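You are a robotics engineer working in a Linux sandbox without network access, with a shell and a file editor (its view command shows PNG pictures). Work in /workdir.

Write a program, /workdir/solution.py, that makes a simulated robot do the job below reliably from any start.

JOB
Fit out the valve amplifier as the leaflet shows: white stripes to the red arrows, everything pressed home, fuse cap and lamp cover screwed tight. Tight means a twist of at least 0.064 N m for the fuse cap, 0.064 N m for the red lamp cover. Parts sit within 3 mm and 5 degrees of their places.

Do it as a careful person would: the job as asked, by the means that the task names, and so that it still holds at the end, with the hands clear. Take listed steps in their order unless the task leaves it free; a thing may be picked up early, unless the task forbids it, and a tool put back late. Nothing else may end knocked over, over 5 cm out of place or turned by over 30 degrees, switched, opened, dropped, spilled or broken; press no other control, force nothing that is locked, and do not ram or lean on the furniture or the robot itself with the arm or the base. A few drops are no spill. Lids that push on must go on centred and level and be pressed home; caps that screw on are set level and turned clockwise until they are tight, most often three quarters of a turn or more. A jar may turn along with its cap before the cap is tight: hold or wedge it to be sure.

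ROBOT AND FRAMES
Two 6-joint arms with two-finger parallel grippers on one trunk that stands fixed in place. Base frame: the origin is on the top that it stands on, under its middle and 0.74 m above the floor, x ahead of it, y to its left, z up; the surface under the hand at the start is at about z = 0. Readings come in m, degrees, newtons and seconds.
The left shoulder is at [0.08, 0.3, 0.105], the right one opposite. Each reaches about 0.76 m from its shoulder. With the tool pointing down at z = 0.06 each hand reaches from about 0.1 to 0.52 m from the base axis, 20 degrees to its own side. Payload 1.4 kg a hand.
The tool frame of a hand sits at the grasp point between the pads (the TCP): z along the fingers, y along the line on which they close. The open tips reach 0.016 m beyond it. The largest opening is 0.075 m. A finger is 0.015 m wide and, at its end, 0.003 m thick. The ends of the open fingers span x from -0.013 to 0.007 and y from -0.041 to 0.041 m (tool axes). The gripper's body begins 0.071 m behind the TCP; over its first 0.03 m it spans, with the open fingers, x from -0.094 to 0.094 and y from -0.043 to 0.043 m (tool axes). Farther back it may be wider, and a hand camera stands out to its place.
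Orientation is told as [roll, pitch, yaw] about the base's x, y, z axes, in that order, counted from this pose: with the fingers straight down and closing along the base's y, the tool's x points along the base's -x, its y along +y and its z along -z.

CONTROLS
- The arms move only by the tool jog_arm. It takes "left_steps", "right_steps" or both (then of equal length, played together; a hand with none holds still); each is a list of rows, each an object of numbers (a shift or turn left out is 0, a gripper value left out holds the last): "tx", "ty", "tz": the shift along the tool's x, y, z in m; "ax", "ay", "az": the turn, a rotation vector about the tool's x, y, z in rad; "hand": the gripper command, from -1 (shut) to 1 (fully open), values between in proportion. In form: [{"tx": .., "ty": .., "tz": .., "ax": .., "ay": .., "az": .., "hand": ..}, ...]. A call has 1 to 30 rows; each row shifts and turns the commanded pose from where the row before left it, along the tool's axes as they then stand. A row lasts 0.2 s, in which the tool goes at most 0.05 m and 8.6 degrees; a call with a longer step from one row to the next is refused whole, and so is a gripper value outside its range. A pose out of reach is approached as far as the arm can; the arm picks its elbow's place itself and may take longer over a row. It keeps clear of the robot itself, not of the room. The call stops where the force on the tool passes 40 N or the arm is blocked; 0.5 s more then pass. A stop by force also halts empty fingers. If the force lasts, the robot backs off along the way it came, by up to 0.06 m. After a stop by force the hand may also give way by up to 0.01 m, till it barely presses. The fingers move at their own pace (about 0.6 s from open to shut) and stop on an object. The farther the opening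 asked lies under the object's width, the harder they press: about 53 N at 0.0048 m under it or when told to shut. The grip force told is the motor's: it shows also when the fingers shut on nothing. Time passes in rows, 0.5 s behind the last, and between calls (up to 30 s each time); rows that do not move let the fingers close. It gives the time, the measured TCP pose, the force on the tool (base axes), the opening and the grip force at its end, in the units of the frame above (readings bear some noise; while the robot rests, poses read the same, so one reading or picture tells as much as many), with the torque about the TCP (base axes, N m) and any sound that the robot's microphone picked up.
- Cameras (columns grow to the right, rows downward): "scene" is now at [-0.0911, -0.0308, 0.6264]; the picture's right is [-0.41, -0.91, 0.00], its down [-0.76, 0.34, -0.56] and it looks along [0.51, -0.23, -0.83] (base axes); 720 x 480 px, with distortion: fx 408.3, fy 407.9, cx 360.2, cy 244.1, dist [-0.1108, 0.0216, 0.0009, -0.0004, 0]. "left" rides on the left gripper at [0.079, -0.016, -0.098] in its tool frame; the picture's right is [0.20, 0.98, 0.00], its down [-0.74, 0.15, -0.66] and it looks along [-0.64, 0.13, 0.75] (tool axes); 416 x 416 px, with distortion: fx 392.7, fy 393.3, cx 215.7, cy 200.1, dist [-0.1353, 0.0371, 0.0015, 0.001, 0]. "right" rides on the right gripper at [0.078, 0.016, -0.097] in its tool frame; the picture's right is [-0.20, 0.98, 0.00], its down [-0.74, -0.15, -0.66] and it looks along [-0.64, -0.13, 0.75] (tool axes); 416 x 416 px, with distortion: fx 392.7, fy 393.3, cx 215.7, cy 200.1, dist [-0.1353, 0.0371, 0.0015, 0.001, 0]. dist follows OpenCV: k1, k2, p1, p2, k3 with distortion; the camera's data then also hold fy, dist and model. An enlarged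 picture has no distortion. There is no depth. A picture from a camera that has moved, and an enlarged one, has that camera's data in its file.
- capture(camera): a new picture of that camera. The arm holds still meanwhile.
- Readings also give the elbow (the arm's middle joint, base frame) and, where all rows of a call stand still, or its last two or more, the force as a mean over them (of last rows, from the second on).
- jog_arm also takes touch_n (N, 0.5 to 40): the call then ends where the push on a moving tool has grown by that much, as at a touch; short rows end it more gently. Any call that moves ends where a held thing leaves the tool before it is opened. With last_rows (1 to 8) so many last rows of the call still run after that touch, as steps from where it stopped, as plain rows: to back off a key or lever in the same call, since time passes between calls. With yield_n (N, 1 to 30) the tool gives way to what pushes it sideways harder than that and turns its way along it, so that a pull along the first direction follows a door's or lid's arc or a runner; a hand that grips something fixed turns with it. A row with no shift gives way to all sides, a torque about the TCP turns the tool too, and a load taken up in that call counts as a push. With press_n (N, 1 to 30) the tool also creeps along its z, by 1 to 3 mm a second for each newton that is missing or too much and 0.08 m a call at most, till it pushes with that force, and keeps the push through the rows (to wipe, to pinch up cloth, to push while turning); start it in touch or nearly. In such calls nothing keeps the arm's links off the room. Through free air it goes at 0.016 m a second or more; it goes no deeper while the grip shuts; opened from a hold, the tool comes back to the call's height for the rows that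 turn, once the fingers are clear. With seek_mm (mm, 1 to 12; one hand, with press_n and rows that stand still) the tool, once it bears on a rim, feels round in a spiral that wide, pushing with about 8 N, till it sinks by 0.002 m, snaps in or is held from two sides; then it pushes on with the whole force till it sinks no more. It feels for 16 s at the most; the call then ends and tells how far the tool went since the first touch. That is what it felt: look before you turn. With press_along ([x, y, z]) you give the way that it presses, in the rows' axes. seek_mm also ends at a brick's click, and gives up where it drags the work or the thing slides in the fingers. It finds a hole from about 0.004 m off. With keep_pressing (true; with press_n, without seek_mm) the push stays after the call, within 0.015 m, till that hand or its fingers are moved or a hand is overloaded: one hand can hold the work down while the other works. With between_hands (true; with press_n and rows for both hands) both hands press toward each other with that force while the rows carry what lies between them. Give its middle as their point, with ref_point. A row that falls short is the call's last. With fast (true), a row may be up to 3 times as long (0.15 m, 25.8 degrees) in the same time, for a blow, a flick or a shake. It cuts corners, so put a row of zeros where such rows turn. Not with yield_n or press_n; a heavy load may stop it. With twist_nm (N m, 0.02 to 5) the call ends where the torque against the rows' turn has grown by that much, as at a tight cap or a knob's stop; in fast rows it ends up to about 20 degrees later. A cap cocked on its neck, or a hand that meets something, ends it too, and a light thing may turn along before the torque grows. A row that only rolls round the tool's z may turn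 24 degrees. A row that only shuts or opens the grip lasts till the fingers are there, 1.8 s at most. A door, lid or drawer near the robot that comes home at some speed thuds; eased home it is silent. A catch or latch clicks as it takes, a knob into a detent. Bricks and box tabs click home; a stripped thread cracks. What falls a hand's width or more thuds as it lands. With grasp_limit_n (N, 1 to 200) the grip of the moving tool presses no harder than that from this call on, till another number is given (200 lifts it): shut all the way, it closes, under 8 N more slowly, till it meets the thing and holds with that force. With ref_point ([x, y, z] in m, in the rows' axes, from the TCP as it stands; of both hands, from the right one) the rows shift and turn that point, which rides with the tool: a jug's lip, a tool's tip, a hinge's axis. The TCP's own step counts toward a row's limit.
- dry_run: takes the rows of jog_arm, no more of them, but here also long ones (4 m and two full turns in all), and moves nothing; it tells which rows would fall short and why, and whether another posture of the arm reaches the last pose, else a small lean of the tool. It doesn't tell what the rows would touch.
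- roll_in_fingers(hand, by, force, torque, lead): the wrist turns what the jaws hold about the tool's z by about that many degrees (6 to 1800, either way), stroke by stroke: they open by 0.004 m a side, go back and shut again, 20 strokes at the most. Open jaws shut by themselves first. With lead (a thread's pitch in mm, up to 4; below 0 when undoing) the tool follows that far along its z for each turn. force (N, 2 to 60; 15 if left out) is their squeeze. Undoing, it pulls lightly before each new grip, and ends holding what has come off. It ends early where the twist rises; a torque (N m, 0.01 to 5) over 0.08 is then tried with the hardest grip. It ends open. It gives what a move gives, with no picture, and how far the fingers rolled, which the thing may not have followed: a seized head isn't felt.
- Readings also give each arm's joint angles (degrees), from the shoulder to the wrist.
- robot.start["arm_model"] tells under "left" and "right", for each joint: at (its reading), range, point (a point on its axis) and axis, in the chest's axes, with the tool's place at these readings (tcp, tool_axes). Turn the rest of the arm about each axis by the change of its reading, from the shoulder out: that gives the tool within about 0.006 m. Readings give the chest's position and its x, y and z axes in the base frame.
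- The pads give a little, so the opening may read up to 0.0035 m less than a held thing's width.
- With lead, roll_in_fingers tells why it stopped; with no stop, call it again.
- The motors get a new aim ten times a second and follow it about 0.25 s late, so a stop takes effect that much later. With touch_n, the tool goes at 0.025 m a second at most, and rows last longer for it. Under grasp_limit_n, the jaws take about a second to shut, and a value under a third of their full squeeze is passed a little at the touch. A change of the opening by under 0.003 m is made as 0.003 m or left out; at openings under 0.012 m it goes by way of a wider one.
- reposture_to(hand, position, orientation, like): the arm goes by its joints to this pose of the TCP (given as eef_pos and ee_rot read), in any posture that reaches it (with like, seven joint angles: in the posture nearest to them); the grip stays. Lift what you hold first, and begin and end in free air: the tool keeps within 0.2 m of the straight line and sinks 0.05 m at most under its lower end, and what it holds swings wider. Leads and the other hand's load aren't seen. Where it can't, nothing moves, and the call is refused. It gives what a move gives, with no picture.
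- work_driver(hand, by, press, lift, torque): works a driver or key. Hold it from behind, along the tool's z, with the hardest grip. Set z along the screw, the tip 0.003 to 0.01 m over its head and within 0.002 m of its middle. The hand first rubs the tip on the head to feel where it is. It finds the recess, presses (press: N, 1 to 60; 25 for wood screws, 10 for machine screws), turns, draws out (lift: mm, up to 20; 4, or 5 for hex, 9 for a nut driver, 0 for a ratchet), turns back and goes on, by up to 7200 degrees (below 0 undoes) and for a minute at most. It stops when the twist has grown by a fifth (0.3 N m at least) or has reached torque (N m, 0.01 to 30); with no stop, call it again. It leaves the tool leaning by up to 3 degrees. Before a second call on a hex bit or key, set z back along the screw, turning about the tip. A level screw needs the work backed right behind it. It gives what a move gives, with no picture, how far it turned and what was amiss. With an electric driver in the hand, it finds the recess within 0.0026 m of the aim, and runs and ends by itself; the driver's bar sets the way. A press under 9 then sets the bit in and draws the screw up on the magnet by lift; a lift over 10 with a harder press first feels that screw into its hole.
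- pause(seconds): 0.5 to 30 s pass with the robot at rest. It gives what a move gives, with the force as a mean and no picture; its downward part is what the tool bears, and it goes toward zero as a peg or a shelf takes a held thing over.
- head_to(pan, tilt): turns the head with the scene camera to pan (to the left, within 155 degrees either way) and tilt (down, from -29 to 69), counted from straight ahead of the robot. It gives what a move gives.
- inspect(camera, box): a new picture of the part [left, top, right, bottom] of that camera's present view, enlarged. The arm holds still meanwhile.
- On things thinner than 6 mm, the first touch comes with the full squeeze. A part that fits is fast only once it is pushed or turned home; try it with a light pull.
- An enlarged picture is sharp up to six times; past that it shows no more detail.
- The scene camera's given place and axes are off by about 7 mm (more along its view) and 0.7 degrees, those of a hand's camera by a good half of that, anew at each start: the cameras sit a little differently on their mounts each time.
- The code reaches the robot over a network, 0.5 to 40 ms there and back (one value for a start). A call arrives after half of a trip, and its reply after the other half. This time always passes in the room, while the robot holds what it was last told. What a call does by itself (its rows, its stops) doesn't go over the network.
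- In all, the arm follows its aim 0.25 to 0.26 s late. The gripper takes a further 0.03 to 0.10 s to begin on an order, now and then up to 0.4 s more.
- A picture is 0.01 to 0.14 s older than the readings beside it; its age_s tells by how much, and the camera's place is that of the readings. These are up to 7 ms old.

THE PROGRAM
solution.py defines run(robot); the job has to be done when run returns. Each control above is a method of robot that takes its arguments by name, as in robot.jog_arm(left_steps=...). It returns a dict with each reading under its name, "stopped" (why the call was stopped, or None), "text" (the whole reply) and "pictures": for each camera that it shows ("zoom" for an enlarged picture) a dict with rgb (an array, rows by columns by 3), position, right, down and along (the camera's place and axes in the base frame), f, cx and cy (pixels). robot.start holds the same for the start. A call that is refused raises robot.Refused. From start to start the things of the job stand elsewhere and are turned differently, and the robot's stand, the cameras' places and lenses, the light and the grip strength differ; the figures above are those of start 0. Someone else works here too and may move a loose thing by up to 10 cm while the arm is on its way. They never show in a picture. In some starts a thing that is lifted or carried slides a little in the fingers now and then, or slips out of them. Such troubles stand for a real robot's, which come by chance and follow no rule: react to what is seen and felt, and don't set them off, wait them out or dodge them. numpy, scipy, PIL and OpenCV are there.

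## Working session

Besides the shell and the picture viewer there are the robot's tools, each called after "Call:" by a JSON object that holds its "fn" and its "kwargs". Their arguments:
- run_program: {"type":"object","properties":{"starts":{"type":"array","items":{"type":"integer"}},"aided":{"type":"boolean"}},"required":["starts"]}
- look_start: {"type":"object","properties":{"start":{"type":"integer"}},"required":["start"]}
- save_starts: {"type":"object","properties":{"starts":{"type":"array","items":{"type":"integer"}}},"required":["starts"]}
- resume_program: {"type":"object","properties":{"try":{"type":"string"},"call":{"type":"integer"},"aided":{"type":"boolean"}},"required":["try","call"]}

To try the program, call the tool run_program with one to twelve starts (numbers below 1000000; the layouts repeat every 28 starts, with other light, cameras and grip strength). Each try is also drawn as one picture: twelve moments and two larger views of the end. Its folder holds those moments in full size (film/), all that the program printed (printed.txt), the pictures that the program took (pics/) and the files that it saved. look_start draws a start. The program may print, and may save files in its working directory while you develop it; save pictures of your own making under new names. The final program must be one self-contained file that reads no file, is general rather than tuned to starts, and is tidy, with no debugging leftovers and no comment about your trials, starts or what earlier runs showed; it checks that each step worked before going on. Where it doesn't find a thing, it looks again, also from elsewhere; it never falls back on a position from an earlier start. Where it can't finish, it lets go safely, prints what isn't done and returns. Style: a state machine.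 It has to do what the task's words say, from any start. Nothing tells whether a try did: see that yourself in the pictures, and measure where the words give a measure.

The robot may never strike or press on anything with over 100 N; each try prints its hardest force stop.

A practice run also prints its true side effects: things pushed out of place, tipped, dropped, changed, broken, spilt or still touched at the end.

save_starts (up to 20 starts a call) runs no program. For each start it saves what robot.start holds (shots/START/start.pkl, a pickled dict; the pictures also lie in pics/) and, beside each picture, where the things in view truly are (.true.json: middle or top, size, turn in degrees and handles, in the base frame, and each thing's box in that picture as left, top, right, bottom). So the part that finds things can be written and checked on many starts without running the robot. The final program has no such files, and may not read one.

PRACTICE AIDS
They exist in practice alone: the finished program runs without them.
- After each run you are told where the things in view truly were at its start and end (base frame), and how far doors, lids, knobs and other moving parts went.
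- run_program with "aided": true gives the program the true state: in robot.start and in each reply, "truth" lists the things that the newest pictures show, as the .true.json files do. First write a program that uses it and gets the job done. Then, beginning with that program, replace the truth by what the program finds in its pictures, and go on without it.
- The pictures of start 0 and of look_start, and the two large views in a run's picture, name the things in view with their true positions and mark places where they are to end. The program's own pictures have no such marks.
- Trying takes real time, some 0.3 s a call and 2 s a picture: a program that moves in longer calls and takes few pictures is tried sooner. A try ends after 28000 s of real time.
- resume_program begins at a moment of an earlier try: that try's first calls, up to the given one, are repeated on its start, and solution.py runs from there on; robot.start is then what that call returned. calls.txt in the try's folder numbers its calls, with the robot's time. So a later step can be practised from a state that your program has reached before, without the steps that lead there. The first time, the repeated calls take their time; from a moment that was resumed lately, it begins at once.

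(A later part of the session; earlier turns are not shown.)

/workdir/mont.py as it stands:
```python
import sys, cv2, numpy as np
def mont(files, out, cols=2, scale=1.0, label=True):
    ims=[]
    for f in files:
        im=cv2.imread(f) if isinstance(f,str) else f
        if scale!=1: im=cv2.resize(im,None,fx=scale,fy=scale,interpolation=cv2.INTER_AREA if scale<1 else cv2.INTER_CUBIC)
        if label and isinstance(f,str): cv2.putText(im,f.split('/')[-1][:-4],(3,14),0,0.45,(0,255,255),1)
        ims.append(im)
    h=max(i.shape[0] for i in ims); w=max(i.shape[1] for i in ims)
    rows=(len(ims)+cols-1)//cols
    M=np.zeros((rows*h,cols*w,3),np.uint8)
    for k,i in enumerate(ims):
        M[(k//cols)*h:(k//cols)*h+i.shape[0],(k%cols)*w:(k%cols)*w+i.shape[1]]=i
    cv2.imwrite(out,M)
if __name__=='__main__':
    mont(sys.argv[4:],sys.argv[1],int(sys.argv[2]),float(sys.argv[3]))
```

View /tmp/a.png

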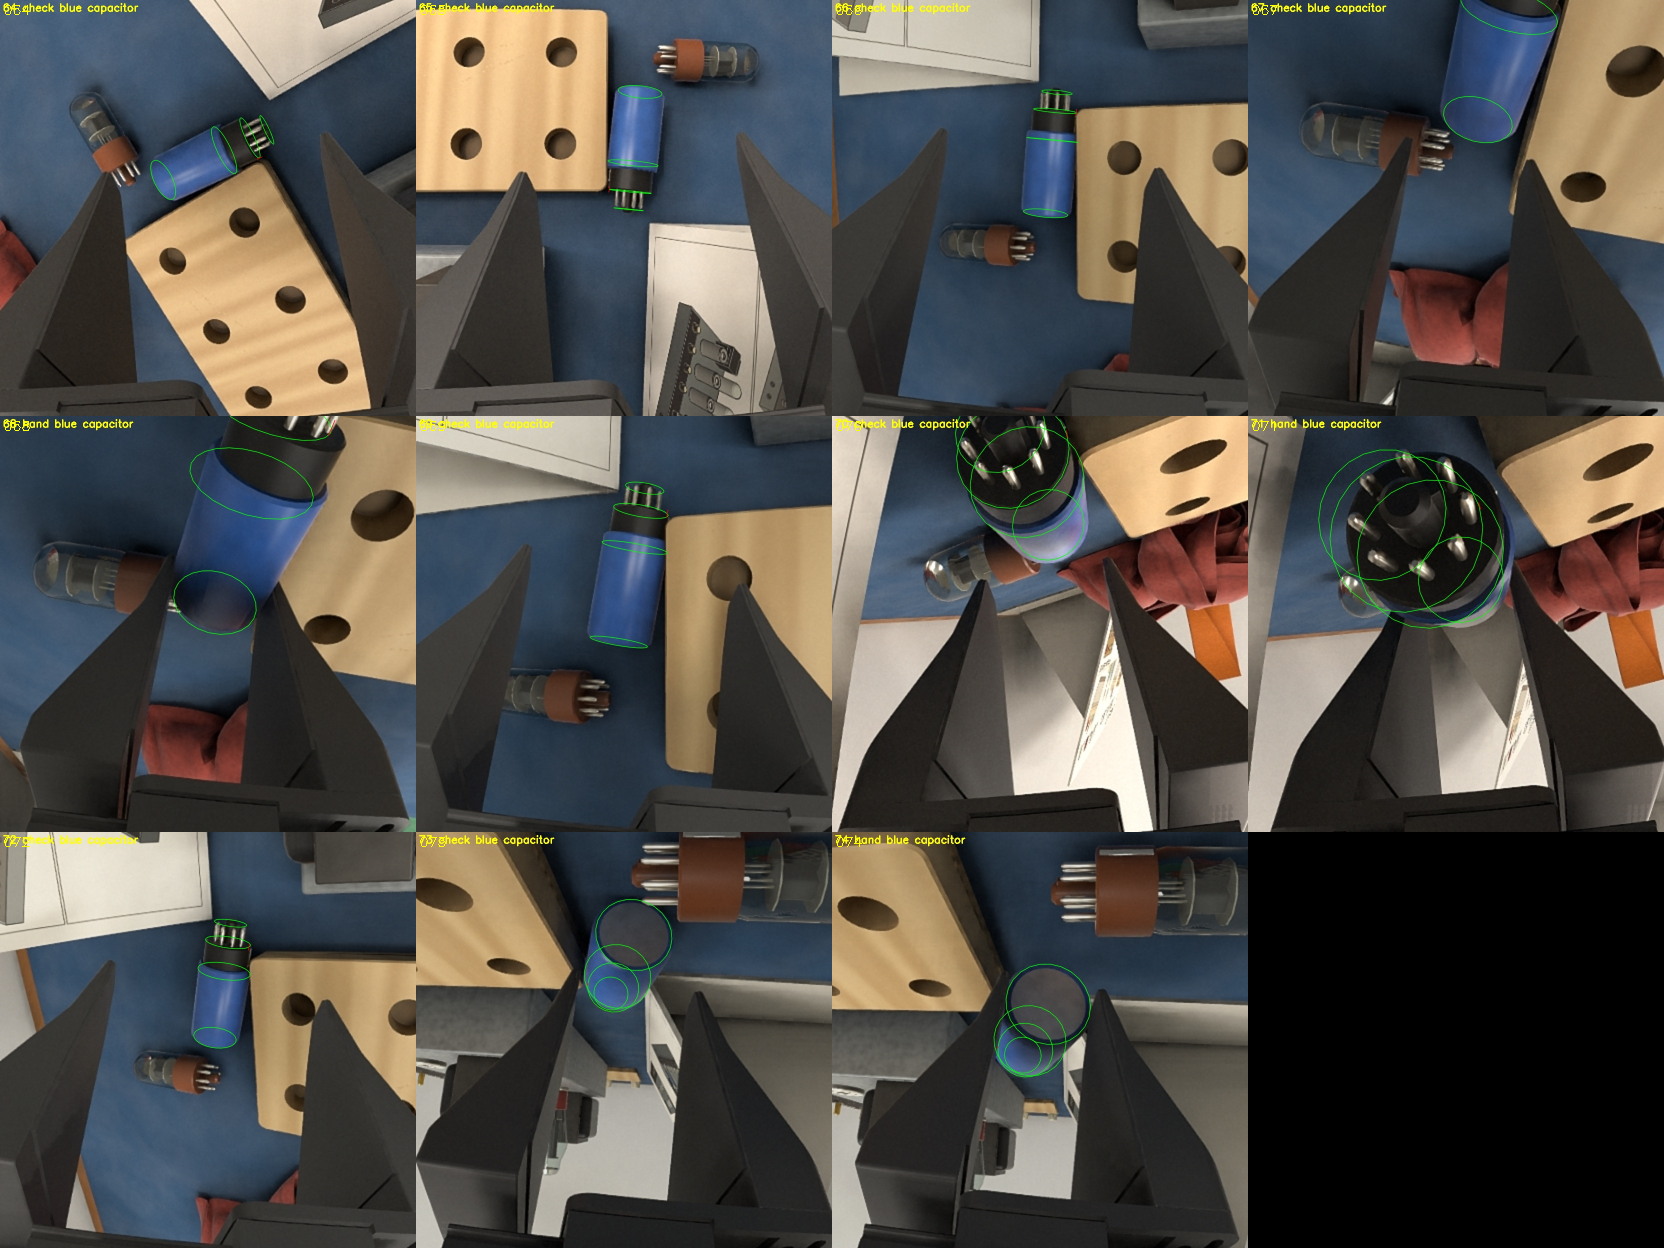

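```bash
cd /workdir; for f in runs/03[6-9]_*/log.txt runs/04*/log.txt; do awk -v f=$(echo $f | cut -d/ -f2) '/===/{ if (t) print line " => " res; t=0; res=""; n=split($0,a,"cost "); split(a[2],b," "); if (b[1]+0>8.5) {t=1; line=f " " $0; sub(/choose cpu [0-9.]* ===/,"",line)} } /TROUBLE/{ if (t) {s=$0; sub(/.*TROUBLE in /,"",s); res=res " | " substr(s,1,60)} } END{ if (t) print line " => " res}' $f; done | cut -c1-230
```

```text
039_start1   80  fuse cap at [ 267.5 -358.4    8.4] stands 1 may_seat 1 cost 9.5 right => 
039_start4   93  fuse cap at [-216.  -317.4    8.5] stands 1 may_seat 1 cost 9.4 right => 
039_start6  340  cream knob at [-47.9 131.7  66.4] stands 0 may_seat 1 cost 9.6 right => 
040_start31 1048  blue capacitor at [-49.9 377.2  18.5] stands 0 may_seat 1 cost 9.4 left => 
040_start31 1272  short valve at [268.8 306.7  14.8] stands 0 may_seat 1 cost 9.2 right => 
040_start31 1418  short valve at [-149.2  -83.6   13.4] stands 0 may_seat 1 cost 9.5 right => 
040_start31 1764  valve shield at [ 268.2 -317.8   16.4] stands 0 may_seat 1 cost 9.2 right => 
040_start31 2074  fuse cap at [ -51.5 -172.4   65.5] stands 0 may_seat 0 cost 9.7 right =>  | approach : no fuse cap shows where it was expected
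040_start31 2338  fuse cap at [ -78.9 -170.1   65.6] stands 0 may_seat 1 cost 9.6 right =>  | approach : the fuse cap does not show from above the hold
040_start31 2357  fuse cap at [ -78.  -169.6   65.2] stands 0 may_seat 1 cost 9.6 right =>  | approach : the fuse cap does not show from above the hold
040_start31 2372  fuse cap at [ -80.8 -177.3   65.5] stands 0 may_seat 1 cost 9.2 right =>  | approach : no fuse cap shows where it was expected
040_start33  127  fuse cap at [-156.1 -229.7    8.6] stands 1 may_seat 0 cost 9.5 right => 
040_start33 1004  short valve at [-156.   346.4   13.8] stands 0 may_seat 1 cost 9.3 left => 
040_start33 1561  red lamp cover at [ -11.8 -264.9   14.6] stands 0 may_seat 1 cost 10.0 right => 
040_start37  464  blue capacitor at [156.7 253.7  17.7] stands 0 may_seat 1 cost 9.9 left =>  | approach : there is no hold on the blue capacitor
040_start37  477  blue capacitor at [151.3 254.8  16.9] stands 0 may_seat 1 cost 10.2 left => 
040_start37 2920  cream knob at [  74.7 -384.1    8.5] stands 1 may_seat 1 cost 9.5 right =>  | approach : the cream knob does not show from above the hold
040_start37 2926  cream knob at [  76.6 -383.5    7.2] stands 1 may_seat 1 cost 9.6 right =>  | approach : no cream knob shows where it was expected
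040_start37 2977  cream knob at [  72.4 -376.6    7.9] stands 1 may_seat 1 cost 9.4 right =>  | approach : no cream knob shows where it was expected
040_start39   99  cream knob at [ -35.6 -221.     8.6] stands 1 may_seat 0 cost 9.6 right => 
040_start39  129  valve shield at [-123.7 -113.9   17.8] stands 0 may_seat 0 cost 9.2 right => 
040_start39 1535  blue capacitor at [161.3 237.2  11.7] stands 0 may_seat 1 cost 9.3 left => 
040_start39 2353  red lamp cover at [ -92.4 -320.7   16.4] stands 0 may_seat 1 cost 9.9 right => 
040_start40  482  blue capacitor at [ 69.8 377.5  20.3] stands 0 may_seat 1 cost 9.6 left => 
040_start40 1753  cream knob at [-195.8 -247.6    8.8] stands 1 may_seat 1 cost 9.5 right => 
040_start43 1694  cream knob at [-207.8 -169.7    8.4] stands 1 may_seat 1 cost 9.8 right => 
040_start46  270  tall valve at [127.4 178.9  15.8] stands 0 may_seat 1 cost 9.3 right =>  | approach : no tall valve shows where it was expected
040_start46  278  tall valve at [137.  190.2  16.3] stands 0 may_seat 1 cost 9.3 left =>  | approach : no tall valve shows where it was expected
040_start46  379  tall valve at [135.4 190.1  14.6] stands 0 may_seat 1 cost 9.4 left => 
040_start46  864  short valve at [-151.3  -73.5   16.2] stands 0 may_seat 1 cost 9.4 right => 
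040_start50 1840  red lamp cover at [ 276.7 -292.2    5.2] stands 0 may_seat 1 cost 10.3 right => 
042_start37  516  blue capacitor at [158.9 250.6  17.3] stands 0 may_seat 1 cost 10.3 left =>  | approach : there is no hold on the blue capacitor
042_start37  524  blue capacitor at [160.3 251.5  18.1] stands 0 may_seat 1 cost 10.2 right =>  | approach : there is no hold on the blue capacitor
042_start37  687  blue capacitor at [160.4 251.8  17.5] stands 0 may_seat 1 cost 10.1 left =>  | grasp : what the fingers hold does not look like the blue ca
042_start37  820  blue capacitor at [160.5 247.   16.6] stands 0 may_seat 1 cost 9.8 right =>  | grasp : what the fingers hold does not look like the blue ca
042_start37  953  blue capacitor at [164.2 245.3  17.3] stands 0 may_seat 1 cost 9.5 left =>  | carry : the left arm has stopped: stopped in row 5 (left han
042_start46  630  short valve at [-150.6  -68.9   14. ] stands 0 may_seat 1 cost 9.5 right =>  | carry : there is no place for the short valve as it was held
042_start46  689  short valve at [-152.4  -71.2   15.3] stands 0 may_seat 1 cost 9.2 right => 
042_start46 1087  valve shield at [ 159.2 -464.3   17. ] stands 0 may_seat 1 cost 9.2 right => 
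042_start56  146  short valve at [147.  124.2  13.8] stands 0 may_seat 0 cost 9.5 right => 
042_start56  795  short valve at [-214.6   68.7   14.4] stands 0 may_seat 1 cost 9.3 right => 
042_start56 1332  fuse cap at [ 270.3 -378.6    7.7] stands 1 may_seat 1 cost 9.2 right => 
042_start57  289  tall valve at [192.4 307.5  15.8] stands 0 may_seat 1 cost 9.1 right => 
042_start57 1310  valve shield at [ 234.8 -315.3   16.5] stands 0 may_seat 1 cost 9.4 right => 
042_start57 1488  fuse cap at [ 291.8 -362.9    6.6] stands 1 may_seat 1 cost 9.4 right => 
042_start57 1944  cream knob at [-197.2  -44.4    8.1] stands 1 may_seat 1 cost 9.6 right => 
042_start58  404  blue capacitor at [172.  249.4  17.1] stands 0 may_seat 1 cost 9.1 left => 
042_start58 1342  red lamp cover at [ -58.7 -287.9   17.3] stands 0 may_seat 1 cost 9.8 right => 
042_start60  116  blue capacitor at [142.  158.1  17.4] stands 0 may_seat 0 cost 9.3 left => 
042_start62  122  red lamp cover at [  -2.6 -214.6   16.2] stands 0 may_seat 0 cost 9.8 right => 
042_start62  847  short valve at [-129.3   48.5   14. ] stands 0 may_seat 1 cost 9.2 right => 
042_start62 1084  short valve at [-206.1   45.7   14.1] stands 0 may_seat 1 cost 9.6 right => 
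042_start63  671  short valve at [-171.8 -107.8   13.7] stands 0 may_seat 1 cost 9.3 right => 
042_start63 1050  valve shield at [ 292.8 -342.7   18.2] stands 0 may_seat 1 cost 9.2 right => 
042_start63 1344  red lamp cover at [  98.5 -251.7   15.7] stands 0 may_seat 1 cost 9.8 right => 
042_start64  167  tall valve at [-191.6  256.5   15.9] stands 0 may_seat 1 cost 9.2 left => 
042_start64  283  rectifier valve at [290.7 294.5  16.5] stands 0 may_seat 1 cost 9.2 left =>  | grasp : the fingers did not close on the rectifier valve
042_start64  302  rectifier valve at [290.9 294.9  16.1] stands 0 may_seat 1 cost 9.2 left =>  | approach : no rectifier valve shows where it was expected
042_start64  310  rectifier valve at [295.3 266.1  16.3] stands 0 may_seat 1 cost 9.3 left =>  | grasp : the left arm has stopped: stopped in row 3 (left han
042_start64  334  rectifier valve at [283.9 256.8  16.2] stands 0 may_seat 1 cost 9.2 left =>  | grasp : the fingers did not close on the rectifier valve
042_start64  351  rectifier valve at [283.4 255.6  17.3] stands 0 may_seat 1 cost 9.4 left => 
042_start66   96  red lamp cover at [-164.  -121.     9.1] stands 0 may_seat 0 cost 9.9 right => 
042_start66  166  tall valve at [139.1 195.2  16.5] stands 0 may_seat 0 cost 9.2 left => 
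```

```bash
cd /workdir; cat dev/symb.py; cat src/40_space.py
```

```text
from data import *
KIND={k.name:k for k in KINDS}; LAY=pickle.load(open('/workdir/dev/layouts.pkl','rb'))
def bench_of(i):
    d=LAY[i]; B=Bench(d['chassis']); B.rack,B.tray,B.leaflet=d['rack'],d['tray'],d['leaflet']; B.parts=[Part(KIND[n],resting_frame(f[:3,3],f[:3,2]),stripe_seen=True) for n,f in d['parts']]
    return B,Calibration(pickle.load(open(f'/workdir/shots/{i}/start.pkl','rb')))
def future(B,seats): return [s for seat in seats if not seat.done for s in Part(seat.kind,seat.frame(B.chassis)).solids()]
class PO:
    joints=lambda s:PARK
    would_reach=lambda s,t:own_arm_gaps(s,joints_for(s,t))[0]>-.012
def leg(B,C,p,seat,seats,may):
    pl=Plan(C,B,p,[seat],future(B,seats)); pk=pl.pick(may,PO)
    if not pk or pk.cost>HOPELESS: return ('NOPICK' if not pk else 'NOPLAN(seat %.1f)'%pl.to_seat.min())+str(apply(inverse(B.chassis),p.middle)[:2]*100),None
    grip=inverse(pk.tool)@p.frame; ch=next(pl.puts(pk.side,pk.opening,grip,may,True),None)
    if not ch: return 'NOPUT',None
    where,p.frame=ch; T=inverse(grip); lean=np.arctan2(-(spun(-heading(T[:3,1])-np.pi/2)@T)[0,2],-T[2,2])/DEG
    return '%s%s%.0f%s '%('!'*int(pk.cost>7),pk.side[0],lean,'S' if isinstance(where,Seat) else 'h' if isinstance(where,Hole) else 's' if p.stands else 'l'),where
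def exposed(B,C,p,seats):
    step=min(s.step for s in seats if s.kind is p.kind)
    before=[x for s in seats if not s.done and s.step<=step and not(s.kind is p.kind and sum(q.kind is p.kind and not q.done for q in seats)==1) for x in Part(s.kind,s.frame(B.chassis)).solids()]
    if gaps(before,p.middle+[[0,0,.05]],.09,floor=False)>.05: return False
    return Reaches(C,B.obstacles([p])+before,p,[rest_of(p)[0]],grasps_of(p.kind),.3).cost.min(initial=9)>1.1
if __name__=='__main__':
  for i in map(int,sys.argv[1:]):
    B,C=bench_of(i); seats=leaflet_seats(); t0=time.time(); o=[]; legs=0
    for p in B.parts:
        if exposed(B,C,p,seats):
            t,w=leg(B,C,p,[s for s in seats if s.kind is p.kind][0],seats,False); legs+=1; o.append('*'+p.kind.name[:4]+':'+t.strip())
    for seat in seats:
        parts=[p for p in B.parts if p.kind is seat.kind and not p.fitted]
        if not parts: o.append('-'); continue
        picks=[Plan(C,B,p,[seat],future(B,seats)).pick(True,PO) for p in parts]
        k=min(range(len(parts)),key=lambda k:picks[k].cost if picks[k] else 99); p=parts[k]; txt=seat.kind.name.split()[0][:4]+seat.kind.name.split()[1][:2]+':'
        for n in range(6):
            t,where=leg(B,C,p,seat,seats,True); txt+=t; legs+=1
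            if not isinstance(where,Rest): break
        else: txt+='LOOP'
        p.frame=seat.frame(B.chassis); p.fitted=seat.done=True; o.append(txt.strip())
    print(i,'legs',legs,'%.0fs'%(time.time()-t0),'|'.join(o),flush=True)

# ----------------------------------------------------------------------------
# Obstacles, the arm's own shape, and routes between postures
# ----------------------------------------------------------------------------

FAR, FLOOR_GIVE = 0.06, 0.002
TIP_Z, FINGER_EDGE_X = 0.016, 0.007


@dataclass
class Solid:
    """A box, or a cylinder round its z, given by the pose of its middle and its half sizes."""

    frame: np.ndarray
    half: np.ndarray
    is_round: bool = False

    def distance(self, points):
        local = abs((points - self.frame[:3, 3]) @ self.frame[:3, :3])
        if self.is_round:
            beyond = np.stack([np.hypot(local[..., 0], local[..., 1]), local[..., 2]], -1) - self.half[1:]
        else:
            beyond = local - self.half
        return np.linalg.norm(np.maximum(beyond, 0), axis=-1) + np.minimum(beyond.max(-1), 0)

    def corners(self):
        if self.is_round:
            outline = [(np.cos(a), np.sin(a), z) for a in np.arange(16) * np.pi / 8 for z in (-1, 1)]
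        else:
            outline = list(itertools.product((-1, 1), repeat=3))
        return apply(self.frame, outline * self.half)


def box(frame, low, high):
    return Solid(frame @ pose(place=np.add(low, high) / 2), np.subtract(high, low) / 2)


def cylinder(frame, radius, bottom, top, centre=(0.0, 0.0)):
    return Solid(frame @ pose(place=(*centre, (bottom + top) / 2)), np.array([radius, radius, (top - bottom) / 2]), True)


def rod(start, end, radius):
    return cylinder(along_axis(np.subtract(end, start), start), radius, 0, np.linalg.norm(np.subtract(end, start)))


def gaps(solids, centres, radii, floor=True):
    """The least distance, up to FAR, between the solids and each set of spheres."""
    flat, radii = centres.reshape(-1, 3), np.broadcast_to(radii, centres.shape[:-1]).ravel()
    least = np.minimum(flat[:, 2] - radii + FLOOR_GIVE, FAR) if floor else np.full(len(flat), FAR)
    x, y, z = np.ascontiguousarray(flat.T)
    low, high, reach = flat.min(0, initial=np.inf), flat.max(0, initial=-np.inf), radii + FAR
    for solid in solids:
        middle, extent = solid.frame[:3, 3], abs(solid.frame[:3, :3]) @ solid.half
        if np.all((middle + extent + 2 * FAR > low) & (middle - extent - 2 * FAR < high)):
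            near = np.flatnonzero((abs(x - middle[0]) < extent[0] + reach) & (abs(y - middle[1]) < extent[1] + reach)
                                  & (abs(z - middle[2]) < extent[2] + reach))
            least[near] = np.minimum(least[near], solid.distance(flat[near]) - radii[near])
    return least.reshape(centres.shape[:-1]).min(-1)


def finger_back(z):
    """How far the finger's slanted edge reaches along the tool's x."""
    return np.interp(z, (-0.058, -0.04, TIP_Z), (-0.095, -0.058, -0.007))


def finger_thickness(z):
    return np.interp(z, (-0.058, -0.02, TIP_Z), (0.028, 0.012, 0.003))


def hand_spheres(side, opening):
    """Spheres (x, y, z, radius) that fill the hand, in the tool's frame."""
    spheres = []
    for z in (0.0145, 0.008, 0.0, -0.01, -0.022, -0.036, -0.052):
        thickness = finger_thickness(z)
        radius = min(thickness / 2, 0.006)
        for x in np.linspace(FINGER_EDGE_X - radius, finger_back(z) + radius, 2 if z > 0 else 3 if z > -0.03 else 4):
            for out in {radius, thickness - radius}:
                spheres += [(x, sign * (opening / 2 + out), z, radius) for sign in (-1, 1)]
    spheres += [(x, y, -0.076, 0.016) for x in (-0.084, -0.059, -0.034, -0.009) for y in (-0.031, 0, 0.031)]
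    spheres += [(-0.044, 0, z, 0.032) for z in (-0.11, -0.145)] + [(-0.085, 0, -0.102, 0.018)]
    spheres += [(x, -0.016 * SIDES[side] * (x + 0.02) / 0.1, -0.122, 0.01) for x in (0.0, 0.025, 0.05)]
    return np.array(spheres + [(0.085, -0.016 * SIDES[side], -0.109, 0.022)])


LINK_SPHERES = [np.array(spheres) for spheres in (
    [(0, 0, 0.18, 0.048), (0, 0, UPPER_ARM, 0.06)],
    [(0.03, 0, 0.05, 0.058)] + [(x, 0, 0.06, 0.042) for x in (0.09, 0.15, 0.2)],
    [(0, 0, 0, 0.045), (0.05, 0, -0.02, 0.04), (0.06, 0, -0.065, 0.045), (0, 0, -WRIST_DROP, 0.036)])]
KEEP_OFF = [(rod(start, end, 0), distances) for start, end, distances in (
    ((0.06, 0.3, 0), (0.06, 0.3, 0.105), (0.139, 0, 0.082)), ((0.06, 0.22, -0.02), (0.06, 0.38, -0.02), (0.142, 0, 0.087)),
    ((0.06, -0.3, 0), (0.06, -0.3, 0.105), (0.139, 0, 0.082)), ((0.06, -0.22, -0.02), (0.06, -0.38, -0.02), (0.142, 0.163, 0.087)),
    ((0, 0, -0.1), (0, 0, 0), (0.147, 0, 0)), ((0, 0, 0.15), (-0.1, 0, 0.57), (0, 0.095, 0)))]


def arm_spheres(side, joints, on_tool):
    """Centres and radii of the spheres of the arm's links and of those that ride on the tool."""
    frames = link_frames(side, np.reshape(joints, (-1, 6)))
    sets = LINK_SPHERES + [on_tool]
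    centres = [apply(frame, spheres[..., :3]) for frame, spheres in zip(frames[:3] + frames[-1:], sets)]
    return np.concatenate(centres, -2), np.concatenate([spheres[..., 3].ravel()[:spheres.shape[-2]] for spheres in sets])


def own_arm_gaps(side, joints):
    """How far palm, knuckles and camera are from where the robot would stop them: near the upper arm, an arm's foot or the mast."""
    upper, *_, tool = link_frames(side, np.reshape(joints, (-1, 6)), TOLD_ROOTS)
    points = [(-0.035, 0, -0.055), (-0.01, 0, -0.08), (0.085, -0.016 * SIDES[side], -0.109)]
    least = rod((0, 0, 0), (0, 0, UPPER_ARM), 0).distance(apply(inverse(upper) @ tool, points)) - (0.11, 0, 0.062)
    points = apply(tool, points) * (1, SIDES[side], 1)
    for bar, keep_off in KEEP_OFF:
        least = np.minimum(least, bar.distance(points) - keep_off)
    return least.min(-1)


def arm_solids(side, joints):
    """The arm and its hand, without the fingers."""
    upper, fore, wrist, _, tool = link_frames(side, joints)
    lens = (0.085, -0.016 * SIDES[side], -0.109)
    return [rod(upper[:3, 3], fore[:3, 3], 0.045), rod(apply(fore, (-0.06, 0, 0.03)), apply(fore, (0.07, 0, 0.03)), 0.065),
            rod(apply(fore, (0, 0, 0.06)), wrist[:3, 3], 0.045), box(wrist, (-0.045, -0.045, -0.11), (0.105, 0.045, 0.045)),
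            box(tool, (-0.1, -0.047, -0.095), (0.008, 0.047, -0.058)), cylinder(tool, 0.033, -0.17, -0.09, (-0.044, 0)),
            rod(apply(tool, (-0.02, 0, -0.122)), apply(tool, lens), 0.009), box(tool @ pose(place=lens), [-0.02] * 3, [0.02] * 3)]


def idle_arm(side, joints):
    """The space that the other arm has to keep out of."""
    return [Solid(solid.frame, solid.half + 0.025, solid.is_round) for solid in arm_solids(side, joints)]


def finger_corners(tool, opening):
    """The corner points of each of the two fingers."""
    corners = np.array([(x, opening / 2 + out, z) for z in (TIP_Z, -0.04, -0.058)
                        for x, out in ((FINGER_EDGE_X, 0), (FINGER_EDGE_X, finger_thickness(z)), (finger_back(z), 0))])
    return [apply(tool, corners * (1, sign, 1)) for sign in (-1, 1)]


class Screens:
    """Convex bodies, given by their corners, that hide what is behind them."""

    def __init__(self, bodies):
        self.planes = [np.unique(ConvexHull(corners).equations.round(7), axis=0) for corners in bodies]
        self.middles = np.reshape([corners.mean(0) for corners in bodies], (-1, 3))
        self.radii = np.array([np.linalg.norm(corners - corners.mean(0), axis=1).max() for corners in bodies])

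    def hide(self, eye, points):
        rays = np.reshape(points, (-1, 3)) - eye
        hidden = np.zeros(len(rays), bool)
        if len(rays):
            way, distances = unit(rays.mean(0)), np.linalg.norm(self.middles - eye, axis=1)
            apart = np.arccos(np.clip(unit(self.middles - eye) @ way, -1, 1)) - np.arcsin(np.minimum(self.radii / distances, 1))
            for index in np.flatnonzero((apart < np.arccos(min((unit(rays) @ way).min(), 1))) | (distances < self.radii)):
                planes = self.planes[index]
                start, slope = planes[:, :3] @ eye + planes[:, 3], rays @ planes[:, :3].T
                if start.max() > 0 and not np.any((start > 0) & (start + slope.min(0) > 0)):
                    reach = -start / np.where(abs(slope) < 1e-12, 1e-12, slope)
                    hidden |= np.where(slope < 0, reach, 0).max(1) < np.where(slope >= 0, reach, 1).min(1).clip(max=0.995)
        return hidden.reshape(np.shape(points)[:-1])


def trunk_solids():
    solids = [cylinder(pose(), 0.056, -0.1, 0.03), rod((0, 0, 0), (-0.01, 0, 0.2), 0.035), rod((0, 0, 0.15), (-0.1, 0, 0.57), 0.035)]
    for root in (pose(place=arm_root(side) * (1, 1, 0)) for side in SIDES):
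        solids += [cylinder(root, 0.047, 0, 0.14), box(root, (-0.039, -0.104, -0.1), (0.039, 0.104, 0.002))]
    return solids


def sweep(start, end):
    """The size of a joint move, roughly in rows at the plain pace."""
    return np.max(abs(end - start) / (np.array([6, 6, 6.5, 8, 8, 8]) * DEG), axis=-1)


class Router:
    """Finds routes for one arm, with what rides on its tool, among solids."""

    ROOM, RANGE = 0.022, (JOINT_LOW + 7 * DEG, JOINT_HIGH - 7 * DEG)

    def __init__(self, side, solids, on_tool):
        self.side, self.solids, self.on_tool = side, solids, on_tool

    def all_gaps(self, joints):
        """How far the arm is from the solids, from losing its way, and from where the robot might stop it as too near to itself."""
        return np.array([gaps(self.solids, *arm_spheres(self.side, joints, self.on_tool)), wrist_room(joints), own_arm_gaps(self.side, joints)])

    def gaps(self, joints):
        """The least gap; nearness to the robot itself is no danger, and is made to count for little."""
        solid, wrist, own = self.all_gaps(joints)
        return np.min([solid, wrist, np.maximum(own, 0.0025 + 0.1 * own)], 0)

    def ways_out(self, joints):
        """Postures above this one and nearer to the shoulder."""
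        tool = tool_pose(self.side, joints)
        inward = unit((arm_root(self.side) - tool[:3, 3]) * (1, 1, 0))
        shifts = [UP * up + inward * back for up, back in ((0.03, 0), (0.07, 0), (0.12, 0), (0.07, 0.04), (0.13, 0.06), (0.19, 0.1))]
        found = joints_for(self.side, np.array([shifted(tool, shift) for shift in shifts + [-0.06 * tool[:3, 2]]]))
        raised = [joints - np.array([0, bend, 0, 0, 0, 0]) * DEG for bend in (8, 18, 32)]
        folded = [np.r_[joints[0], np.array([-20, 100, 60, 90]) * DEG, joints[5]]]
        return np.clip(np.concatenate([found[~np.isnan(found).any(1)], raised, folded]), *self.RANGE)

    def route(self, start, goal):
        """Postures from the start to the goal, joined by free straight joint moves."""
        ends = np.array([start, goal])
        end_gaps, end_places = self.all_gaps(ends)[:, None] - 0.0015, tool_pose(self.side, ends)[:, :3, 3]

        def is_free(first, second):
            joints = np.linspace(first, second, 2 + int(4 * sweep(first, second)))
            away = np.linalg.norm(tool_pose(self.side, joints)[:, None, :3, 3] - end_places, axis=-1)
            return np.all(self.all_gaps(joints) >= np.minimum(self.ROOM, (end_gaps + 0.2 * np.maximum(away - 0.02, 0)).min(-1)))

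        if is_free(start, goal):
            return ends
        nodes = np.concatenate([ends, self.ways_out(start), self.ways_out(goal)])
        chance = np.random.default_rng(0)
        blocked = np.zeros((2, 2), bool)
        for _ in range(4):
            blocked = np.pad(blocked, (0, len(nodes) - len(blocked)))
            lengths, checked = sweep(nodes[:, None], nodes) + 1, set()
            for _ in range(120):
                length, before = dijkstra(np.where(blocked, 0, lengths), indices=0, return_predecessors=True)
                if np.isinf(length[1]):
                    break
                chain = [1]
                while chain[-1]:
                    chain.append(before[chain[-1]])
                for edge in zip(chain, chain[1:]):
                    if edge not in checked and not is_free(*nodes[list(edge)]):
                        blocked[edge] = blocked[edge[::-1]] = True
                        break
                    checked.add(edge)
                else:
                    return nodes[chain[::-1]]
            more = np.clip(nodes[chance.integers(len(nodes), size=60)] + chance.normal(0, 14 * DEG, (60, 6)), *self.RANGE)
            nodes = np.concatenate([nodes, more[np.argsort(-self.gaps(more), kind="stable")[:12]]])
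        raise Trouble("no free route")

    def rows(self, route):
        """A posture for each row: quick in open space, slow near things, near the joints' ends, round corners and at both ends."""
        rows = []
        for first, second in zip(route, route[1:]):
            joints = np.linspace(first, second, 3 + int(4 * sweep(first, second)))
            tools = tool_pose(self.side, joints)
            steps = step_between(tools[:-1], tools[1:])
            pace = np.interp(minimum_filter1d(self.gaps(joints), 5)[1:], (0.005, 0.025, FAR), (0.45, 1.0, 2.0))
            pace = np.minimum(pace, np.interp(joint_margin(joints[1:]), (3 * DEG, 9 * DEG), (0.8, 2.0)))
            times = np.maximum(np.linalg.norm(steps[:, :3], axis=1) / 0.047, np.linalg.norm(steps[:, 3:], axis=1) / (9 * DEG))
            done = np.cumsum(times) - times / 2
            pace = np.minimum(pace, np.sqrt(0.25 + 1.2 * np.minimum(done, times.sum() - done)))
            clock = np.r_[0, np.cumsum(np.maximum(times / pace, 1e-6))]
            ticks = np.linspace(0, clock[-1], 1 + int(np.ceil(clock[-1])))[1:]
            rows += list(first + np.interp(ticks, clock, np.linspace(0, 1, len(clock)))[:, None] * (second - first))
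        return np.array(rows)
```

```bash
cd /workdir; for s in 46 57 58 62 63 64 66; do echo "== $s"; grep -E "TROUBLE|END|GIVE UP" runs/042_start$s/log.txt | cut -c1-170; done; awk '$1>=280 && $1<=400' runs/042_start64/log.txt | grep -v -E " search cpu|hover miss" | cut -c1-200
```

```text
== 46
  90    GIVE UP cream knob [ 114.1 -295.1   18.1]
 687 TROUBLE in carry : there is no place for the short valve as it was held
1689 TROUBLE in grasp : the fingers did not close on the cream knob
1704    GIVE UP cream knob [-172.8  374.6    8.8]
1704 TROUBLE in approach : no cream knob shows where it was expected
1972 END real 2596 cpu 355 rss 328
== 57
 153 TROUBLE in set_down : the valve shield sits too differently in the fingers
 540 TROUBLE in carry : the right arm has stopped: stopped in row 5 (right hand): the held thing left the tool; the commanded pose is now the measured one
 541    GIVE UP blue capacitor [-153.4 -298.7  135.2]
 634 TROUBLE in grasp : what the fingers hold does not look like the blue capacitor
 636 TROUBLE in recover : the left arm has stopped: stopped in row 1 (left hand): the held thing left the tool; the commanded pose is now the measured one
 636    GIVE UP blue capacitor [ -4.5 402.3  46.5]
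 729 TROUBLE in approach : no hold on the blue capacitor stays good
1484    GIVE UP fuse cap [ 264.6 -354.9    8.4]
1484 TROUBLE in approach : no fuse cap shows where it was expected
2014 END real 2667 cpu 334 rss 329
== 58
  94    GIVE UP blue capacitor [162.  223.5  18.2]
 658 TROUBLE in set_down : a pose is out of the left arm's reach
1627 TROUBLE in insert : the cream knob does not go in
1693 TROUBLE in insert : the cream knob does not go in
1765 TROUBLE in insert : the cream knob does not go in
2018 TROUBLE in insert : the cream knob does not go in
2110 END real 2940 cpu 304 rss 323
== 62
1123    GIVE UP short valve [-161.6  379.9   14.1]
1123 TROUBLE in approach : no short valve shows where it was expected
1210 TROUBLE in approach : no hold on the short valve stays good
2148 END real 2776 cpu 368 rss 375
== 63
 860    GIVE UP valve shield [ 99.  316.6  39.9]
 860 TROUBLE in approach : no valve shield shows where it was expected
1663 END real 2251 cpu 320 rss 383
== 64
 300 TROUBLE in grasp : the fingers did not close on the rectifier valve
 306    GIVE UP rectifier valve [290.9 294.9  16.1]
 306 TROUBLE in approach : no rectifier valve shows where it was expected
 329 TROUBLE in grasp : the left arm has stopped: stopped in row 3 (left hand): the held thing left the tool; the commanded pose is now the measured one
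 330    GIVE UP rectifier valve [286.6 267.1  33.2]
 345 TROUBLE in grasp : the fingers did not close on the rectifier valve
 406 TROUBLE in set_down : the left arm has stopped: stopped in row 2 (left hand): the held thing left the tool; the commanded pose is now the measured one
 406    GIVE UP rectifier valve [ -9.5 334.2  65.1]
 459    GIVE UP cream knob [-156.  -150.9    8.4]
 491    GIVE UP rectifier valve [ 27.4 343.5  40.1]
 491 TROUBLE in approach : no rectifier valve shows where it was expected
 582    GIVE UP rectifier valve [ 27.5 343.7  39.9]
 582 TROUBLE in approach : no rectifier valve shows where it was expected
 916 TROUBLE in set_down : a pose is out of the left arm's reach
1887 TROUBLE in insert : the cream knob does not go in
2052 END real 2773 cpu 316 rss 332
== 66
 465 TROUBLE in approach : the blue capacitor does not show from above the hold
 564    GIVE UP blue capacitor [142.5  76.9  16.8]
 564 TROUBLE in approach : no blue capacitor shows where it was expected
 838 TROUBLE in approach : no free route
1712 END real 2216 cpu 271 rss 371
 280    ! jog_arm heard: snap
 280    push 25 foot [ 59.6  35.8 139. ] F [-0.5  0.3 22.5]
 283 press cpu 0.5 
 283    CONFIRM #26 tall valve q 0.50 d [-1.9  0.3  1.4] tilt 2.4  stripe 0 0.0
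 283 confirm cpu 0.3 
 283 choose cpu 1.6 === rectifier valve at [290.7 294.5  16.5] stands 0 may_seat 1 cost 9.2 left
 288    check #27 q 0.62 moved [ 1.5  0.7 -0.7] stripe 0 or 1 
 292    check #28 q 0.64 moved [-0.1 -0.  -0.7] stripe 0 or 1 
 292    level -2.3 -> [0.  0.  0.9]
 292 approach cpu 3.7 
 299    settled in 3.8 s [-0.  -0.7  0.4]
 300    take w 0.0 miss [-0.  -1.   0.5] F [-3.2 -1.7 -0.5] toolz [ 40.5 -46.2 -78.9] lean 54
 300 TROUBLE in grasp : the fingers did not close on the rectifier valve
 302 recover cpu 0.0 
 302 choose cpu 1.5 === rectifier valve at [290.9 294.9  16.1] stands 0 may_seat 1 cost 9.2 left
 306    check #29 q 0.04 moved [0. 0. 0.] stripe 0 or 1 
 306    GIVE UP rectifier valve [290.9 294.9  16.1]
 306 TROUBLE in approach : no rectifier valve shows where it was expected
 306 recover cpu 0.0 
 306 choose cpu 0.0 
 310 check_chassis cpu 0.2 
 310 choose cpu 1.5 === rectifier valve at [295.3 266.1  16.3] stands 0 may_seat 1 cost 9.3 left
 315    check #30 q 0.60 moved [-1.3  0.1 -0.7] stripe 0 or 1 
 321    check #31 q 0.66 moved [0.5 0.9 0.6] stripe 0 or 1 
 321    level -0.5 -> [-0.  -0.   0.2]
 321 approach cpu 3.2 
 327    settled in 3.7 s [ 0.3 -0.4 -0. ]
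 328    take w 18.2 miss [ 1.9 -0.2  0.8] F [-2.   0.2 -0.3] toolz [ 42.6  -8.3 -90.1] lean 82
 329    ! jog_arm stopped in row 3 (left hand): the held thing left the tool; the commanded pose is now the measured one
 329 TROUBLE in grasp : the left arm has stopped: stopped in row 3 (left hand): the held thing left the tool; the commanded pose is now the measured one
 330    GIVE UP rectifier valve [286.6 267.1  33.2]
 332 recover cpu 0.0 
 334 choose cpu 1.5 === rectifier valve at [283.9 256.8  16.2] stands 0 may_seat 1 cost 9.2 left
 337    check #32 q 0.65 moved [ 0.1 -0.9  0.4] stripe 0 or 1 
 341    check #33 q 0.70 moved [ 0.4 -0.7 -0.7] stripe 0 or 1 
 341    level -0.3 -> [-0.  -0.   0.1]
 341 approach cpu 2.9 
 345    take w 0.0 miss [0.2 1.1 1.9] F [-2.7  0.6 -0.4] toolz [ 46.7 -19.5 -86.2] lean 89
 345 TROUBLE in grasp : the fingers did not close on the rectifier valve
 347 recover cpu 0.0 
 347 choose cpu 0.0 
 351 check_chassis cpu 0.2 
 351 choose cpu 1.6 === rectifier valve at [283.4 255.6  17.3] stands 0 may_seat 1 cost 9.4 left
 356    check #34 q 0.47 moved [-4.3 -2.5  0.5] stripe 0 or 1 
 360    check #35 q 0.61 moved [-0.5 -1.7  0.7] stripe 0 or 1 
 360    level -1.3 -> [0.  0.  0.5]
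 360 approach cpu 3.4 
 366    settled in 2.5 s [ 0.8 -0.   1. ]
 366    take w 26.9 miss [ 2.  -0.2  2. ] F [-2.6  1.1  0.4] toolz [ 50.5 -30.  -80.9] lean 89
 368    inhand #36 q 0.47 reg 0 stripe 0 d [ 1.   1.2 -2. ] [0.9 0.3 0. ] foot [236.7 209.7  35.8] 
 368 grasp cpu 0.3 
 372 carry cpu 0.2 -> lay [-14.1 426.7  13.6] toolz [ -5.8   4.  -99.7]
 372    inhand #37 q 0.36 reg 0 stripe 0 d [-0.5  0.2  0.1] [0.2 0.1 0. ] foot [-13.9 426.6  35. ] 
 376 set_down cpu 0.4 
 376 choose cpu 0.6 === rectifier valve at [-62.4 454.8  17.5] stands 0 may_seat 1 cost 3.5 left
 379    check #38 q 0.54 moved [-2.2 -4.8  0.4] stripe 0 or 1 
 381    check #39 q 0.61 moved [-1.  -0.1 -1.2] stripe 0 or 1 
 381    level -0.3 -> [-0.  -0.   0.1]
 382    check #40 q 0.54 moved [ 0.5 -0.4  0.5] stripe 0 or 1 
 382    level -0.0 -> [-0. -0.  0.]
 382 approach cpu 1.4 
 386    take w 27.6 miss [-0.2 -0.6 -0.8] F [0.9 0.5 0. ] toolz [ 55.9 -34.  -75.6] lean 45
 387    inhand #41 q 0.59 reg 0 stripe 0 d [-0.9 -1.2 -0.4] [-0.5  0.1 -0. ] foot [-34.8 431.9  35.8] 
 387 grasp cpu 0.3 
 389    rack left n 3 True el 85 d [-0.2 -0.8] 0.0 cam moved [0.2 0.1 0.1] [ 0. -0. -0.]
 394 carry cpu 0.4 -> hole [ -6.5 334.8   8. ] toolz [ 49.2 -49.8 -71.3]
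 394    inhand #42 q 0.62 reg 8 stripe 0 d [-0.6 -0.8 -0.3] [-0.2  0.  -0. ] foot [-10.4 335.5  36.2] 
 394    rack left n 1 False el 5 d [0. 0.] -0.0 cam moved [0. 0. 0.] [0. 0. 0.]
```

```bash
cd /workdir; awk '$1>=394 && $1<=640' runs/042_start64/log.txt | grep -v -E " search cpu|hover miss" | cut -c1-200 | head -70; rm -f /tmp/a.png; python3 mont.py /tmp/a.png 4 0.5 runs/042_start64/m/0{28,31,33,35,36,41,42,43,44,45,46,47}.jpg
```

```text
 394 carry cpu 0.4 -> hole [ -6.5 334.8   8. ] toolz [ 49.2 -49.8 -71.3]
 394    inhand #42 q 0.62 reg 8 stripe 0 d [-0.6 -0.8 -0.3] [-0.2  0.  -0. ] foot [-10.4 335.5  36.2] 
 394    rack left n 1 False el 5 d [0. 0.] -0.0 cam moved [0. 0. 0.] [0. 0. 0.]
 403    push 4.0 foot [-13.9 333.    8.6] F [1.7 3.4 5.4]
 404    slide [-0.9 -0.5  0. ] -> True foot [-10.4 334.5   9.2] aim [ -6.7 333.9   8. ]
 406    ! jog_arm stopped in row 2 (left hand): the held thing left the tool; the commanded pose is now the measured one
 406 TROUBLE in set_down : the left arm has stopped: stopped in row 2 (left hand): the held thing left the tool; the commanded pose is now the measured one
 406    GIVE UP rectifier valve [ -9.5 334.2  65.1]
 409 recover cpu 0.0 
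 459    GIVE UP cream knob [-156.  -150.9    8.4]
 470 choose cpu 0.1 
 474 check_chassis cpu 0.2 
 483    rack scene n 5 True el 53 d [-1.3 -7.3] 0.6 cam moved [0.5 0.2 0.7] [ 0. -0. -0.]
 483 survey cpu 6.2 [] unseen 798
 483 choose cpu 0.6 === rectifier valve at [ 27.4 343.5  40.1] stands 0 may_seat 1 cost 4.8 left
 491    check #43 q 0.11 moved [0. 0. 0.] stripe 0 or 1 
 491    GIVE UP rectifier valve [ 27.4 343.5  40.1]
 491 TROUBLE in approach : no rectifier valve shows where it was expected
 491 recover cpu 0.0 
 560 choose cpu 0.0 
 565 check_chassis cpu 0.2 
 573    rack scene n 5 True el 53 d [-1.4 -7.7] 0.2 cam moved [0.5 0.2 0.7] [ 0. -0.  0.]
 573 survey cpu 6.4 [] unseen 800
 573 choose cpu 0.6 === rectifier valve at [ 27.5 343.7  39.9] stands 0 may_seat 1 cost 4.8 left
 582    check #44 q 0.05 moved [0. 0. 0.] stripe 0 or 1 
 582    GIVE UP rectifier valve [ 27.5 343.7  39.9]
 582 TROUBLE in approach : no rectifier valve shows where it was expected
 582 recover cpu 0.0 
 621 choose cpu 0.6 === rectifier valve at [ 27.  285.9  38.6] stands 0 may_seat 1 cost 4.9 left
 624    check #45 q 0.49 moved [ 1.  -0.7 -0.5] stripe 0 or 1 
 630    check #46 q 0.50 moved [-1.9  1.8 -0.2] stripe 0 or 1 
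 630    level -0.5 -> [-0.   0.   0.2]
 630 approach cpu 1.4 
 633    take w 29.0 miss [-0.6  1.4  0.1] F [-1.1  0.4  1.1] toolz [ 25.8 -20.2 -94.5] lean 105
 634    inhand #47 q 0.48 reg 0 stripe 0 d [-0.9 -0.7  0.3] [-0.3  0.4 -0. ] foot [-29.2 325.7  65. ] 
 634 grasp cpu 0.4 
 639 carry cpu 0.1 -> lay [-114.1  426.9   13.6] toolz [-28.5  16.4 -94.5]
 639    inhand #48 q 0.46 reg 0 stripe 0 d [-0.   0.1  0.3] [-0. -0.  0.] foot [-113.9  426.3   35.2] 
```

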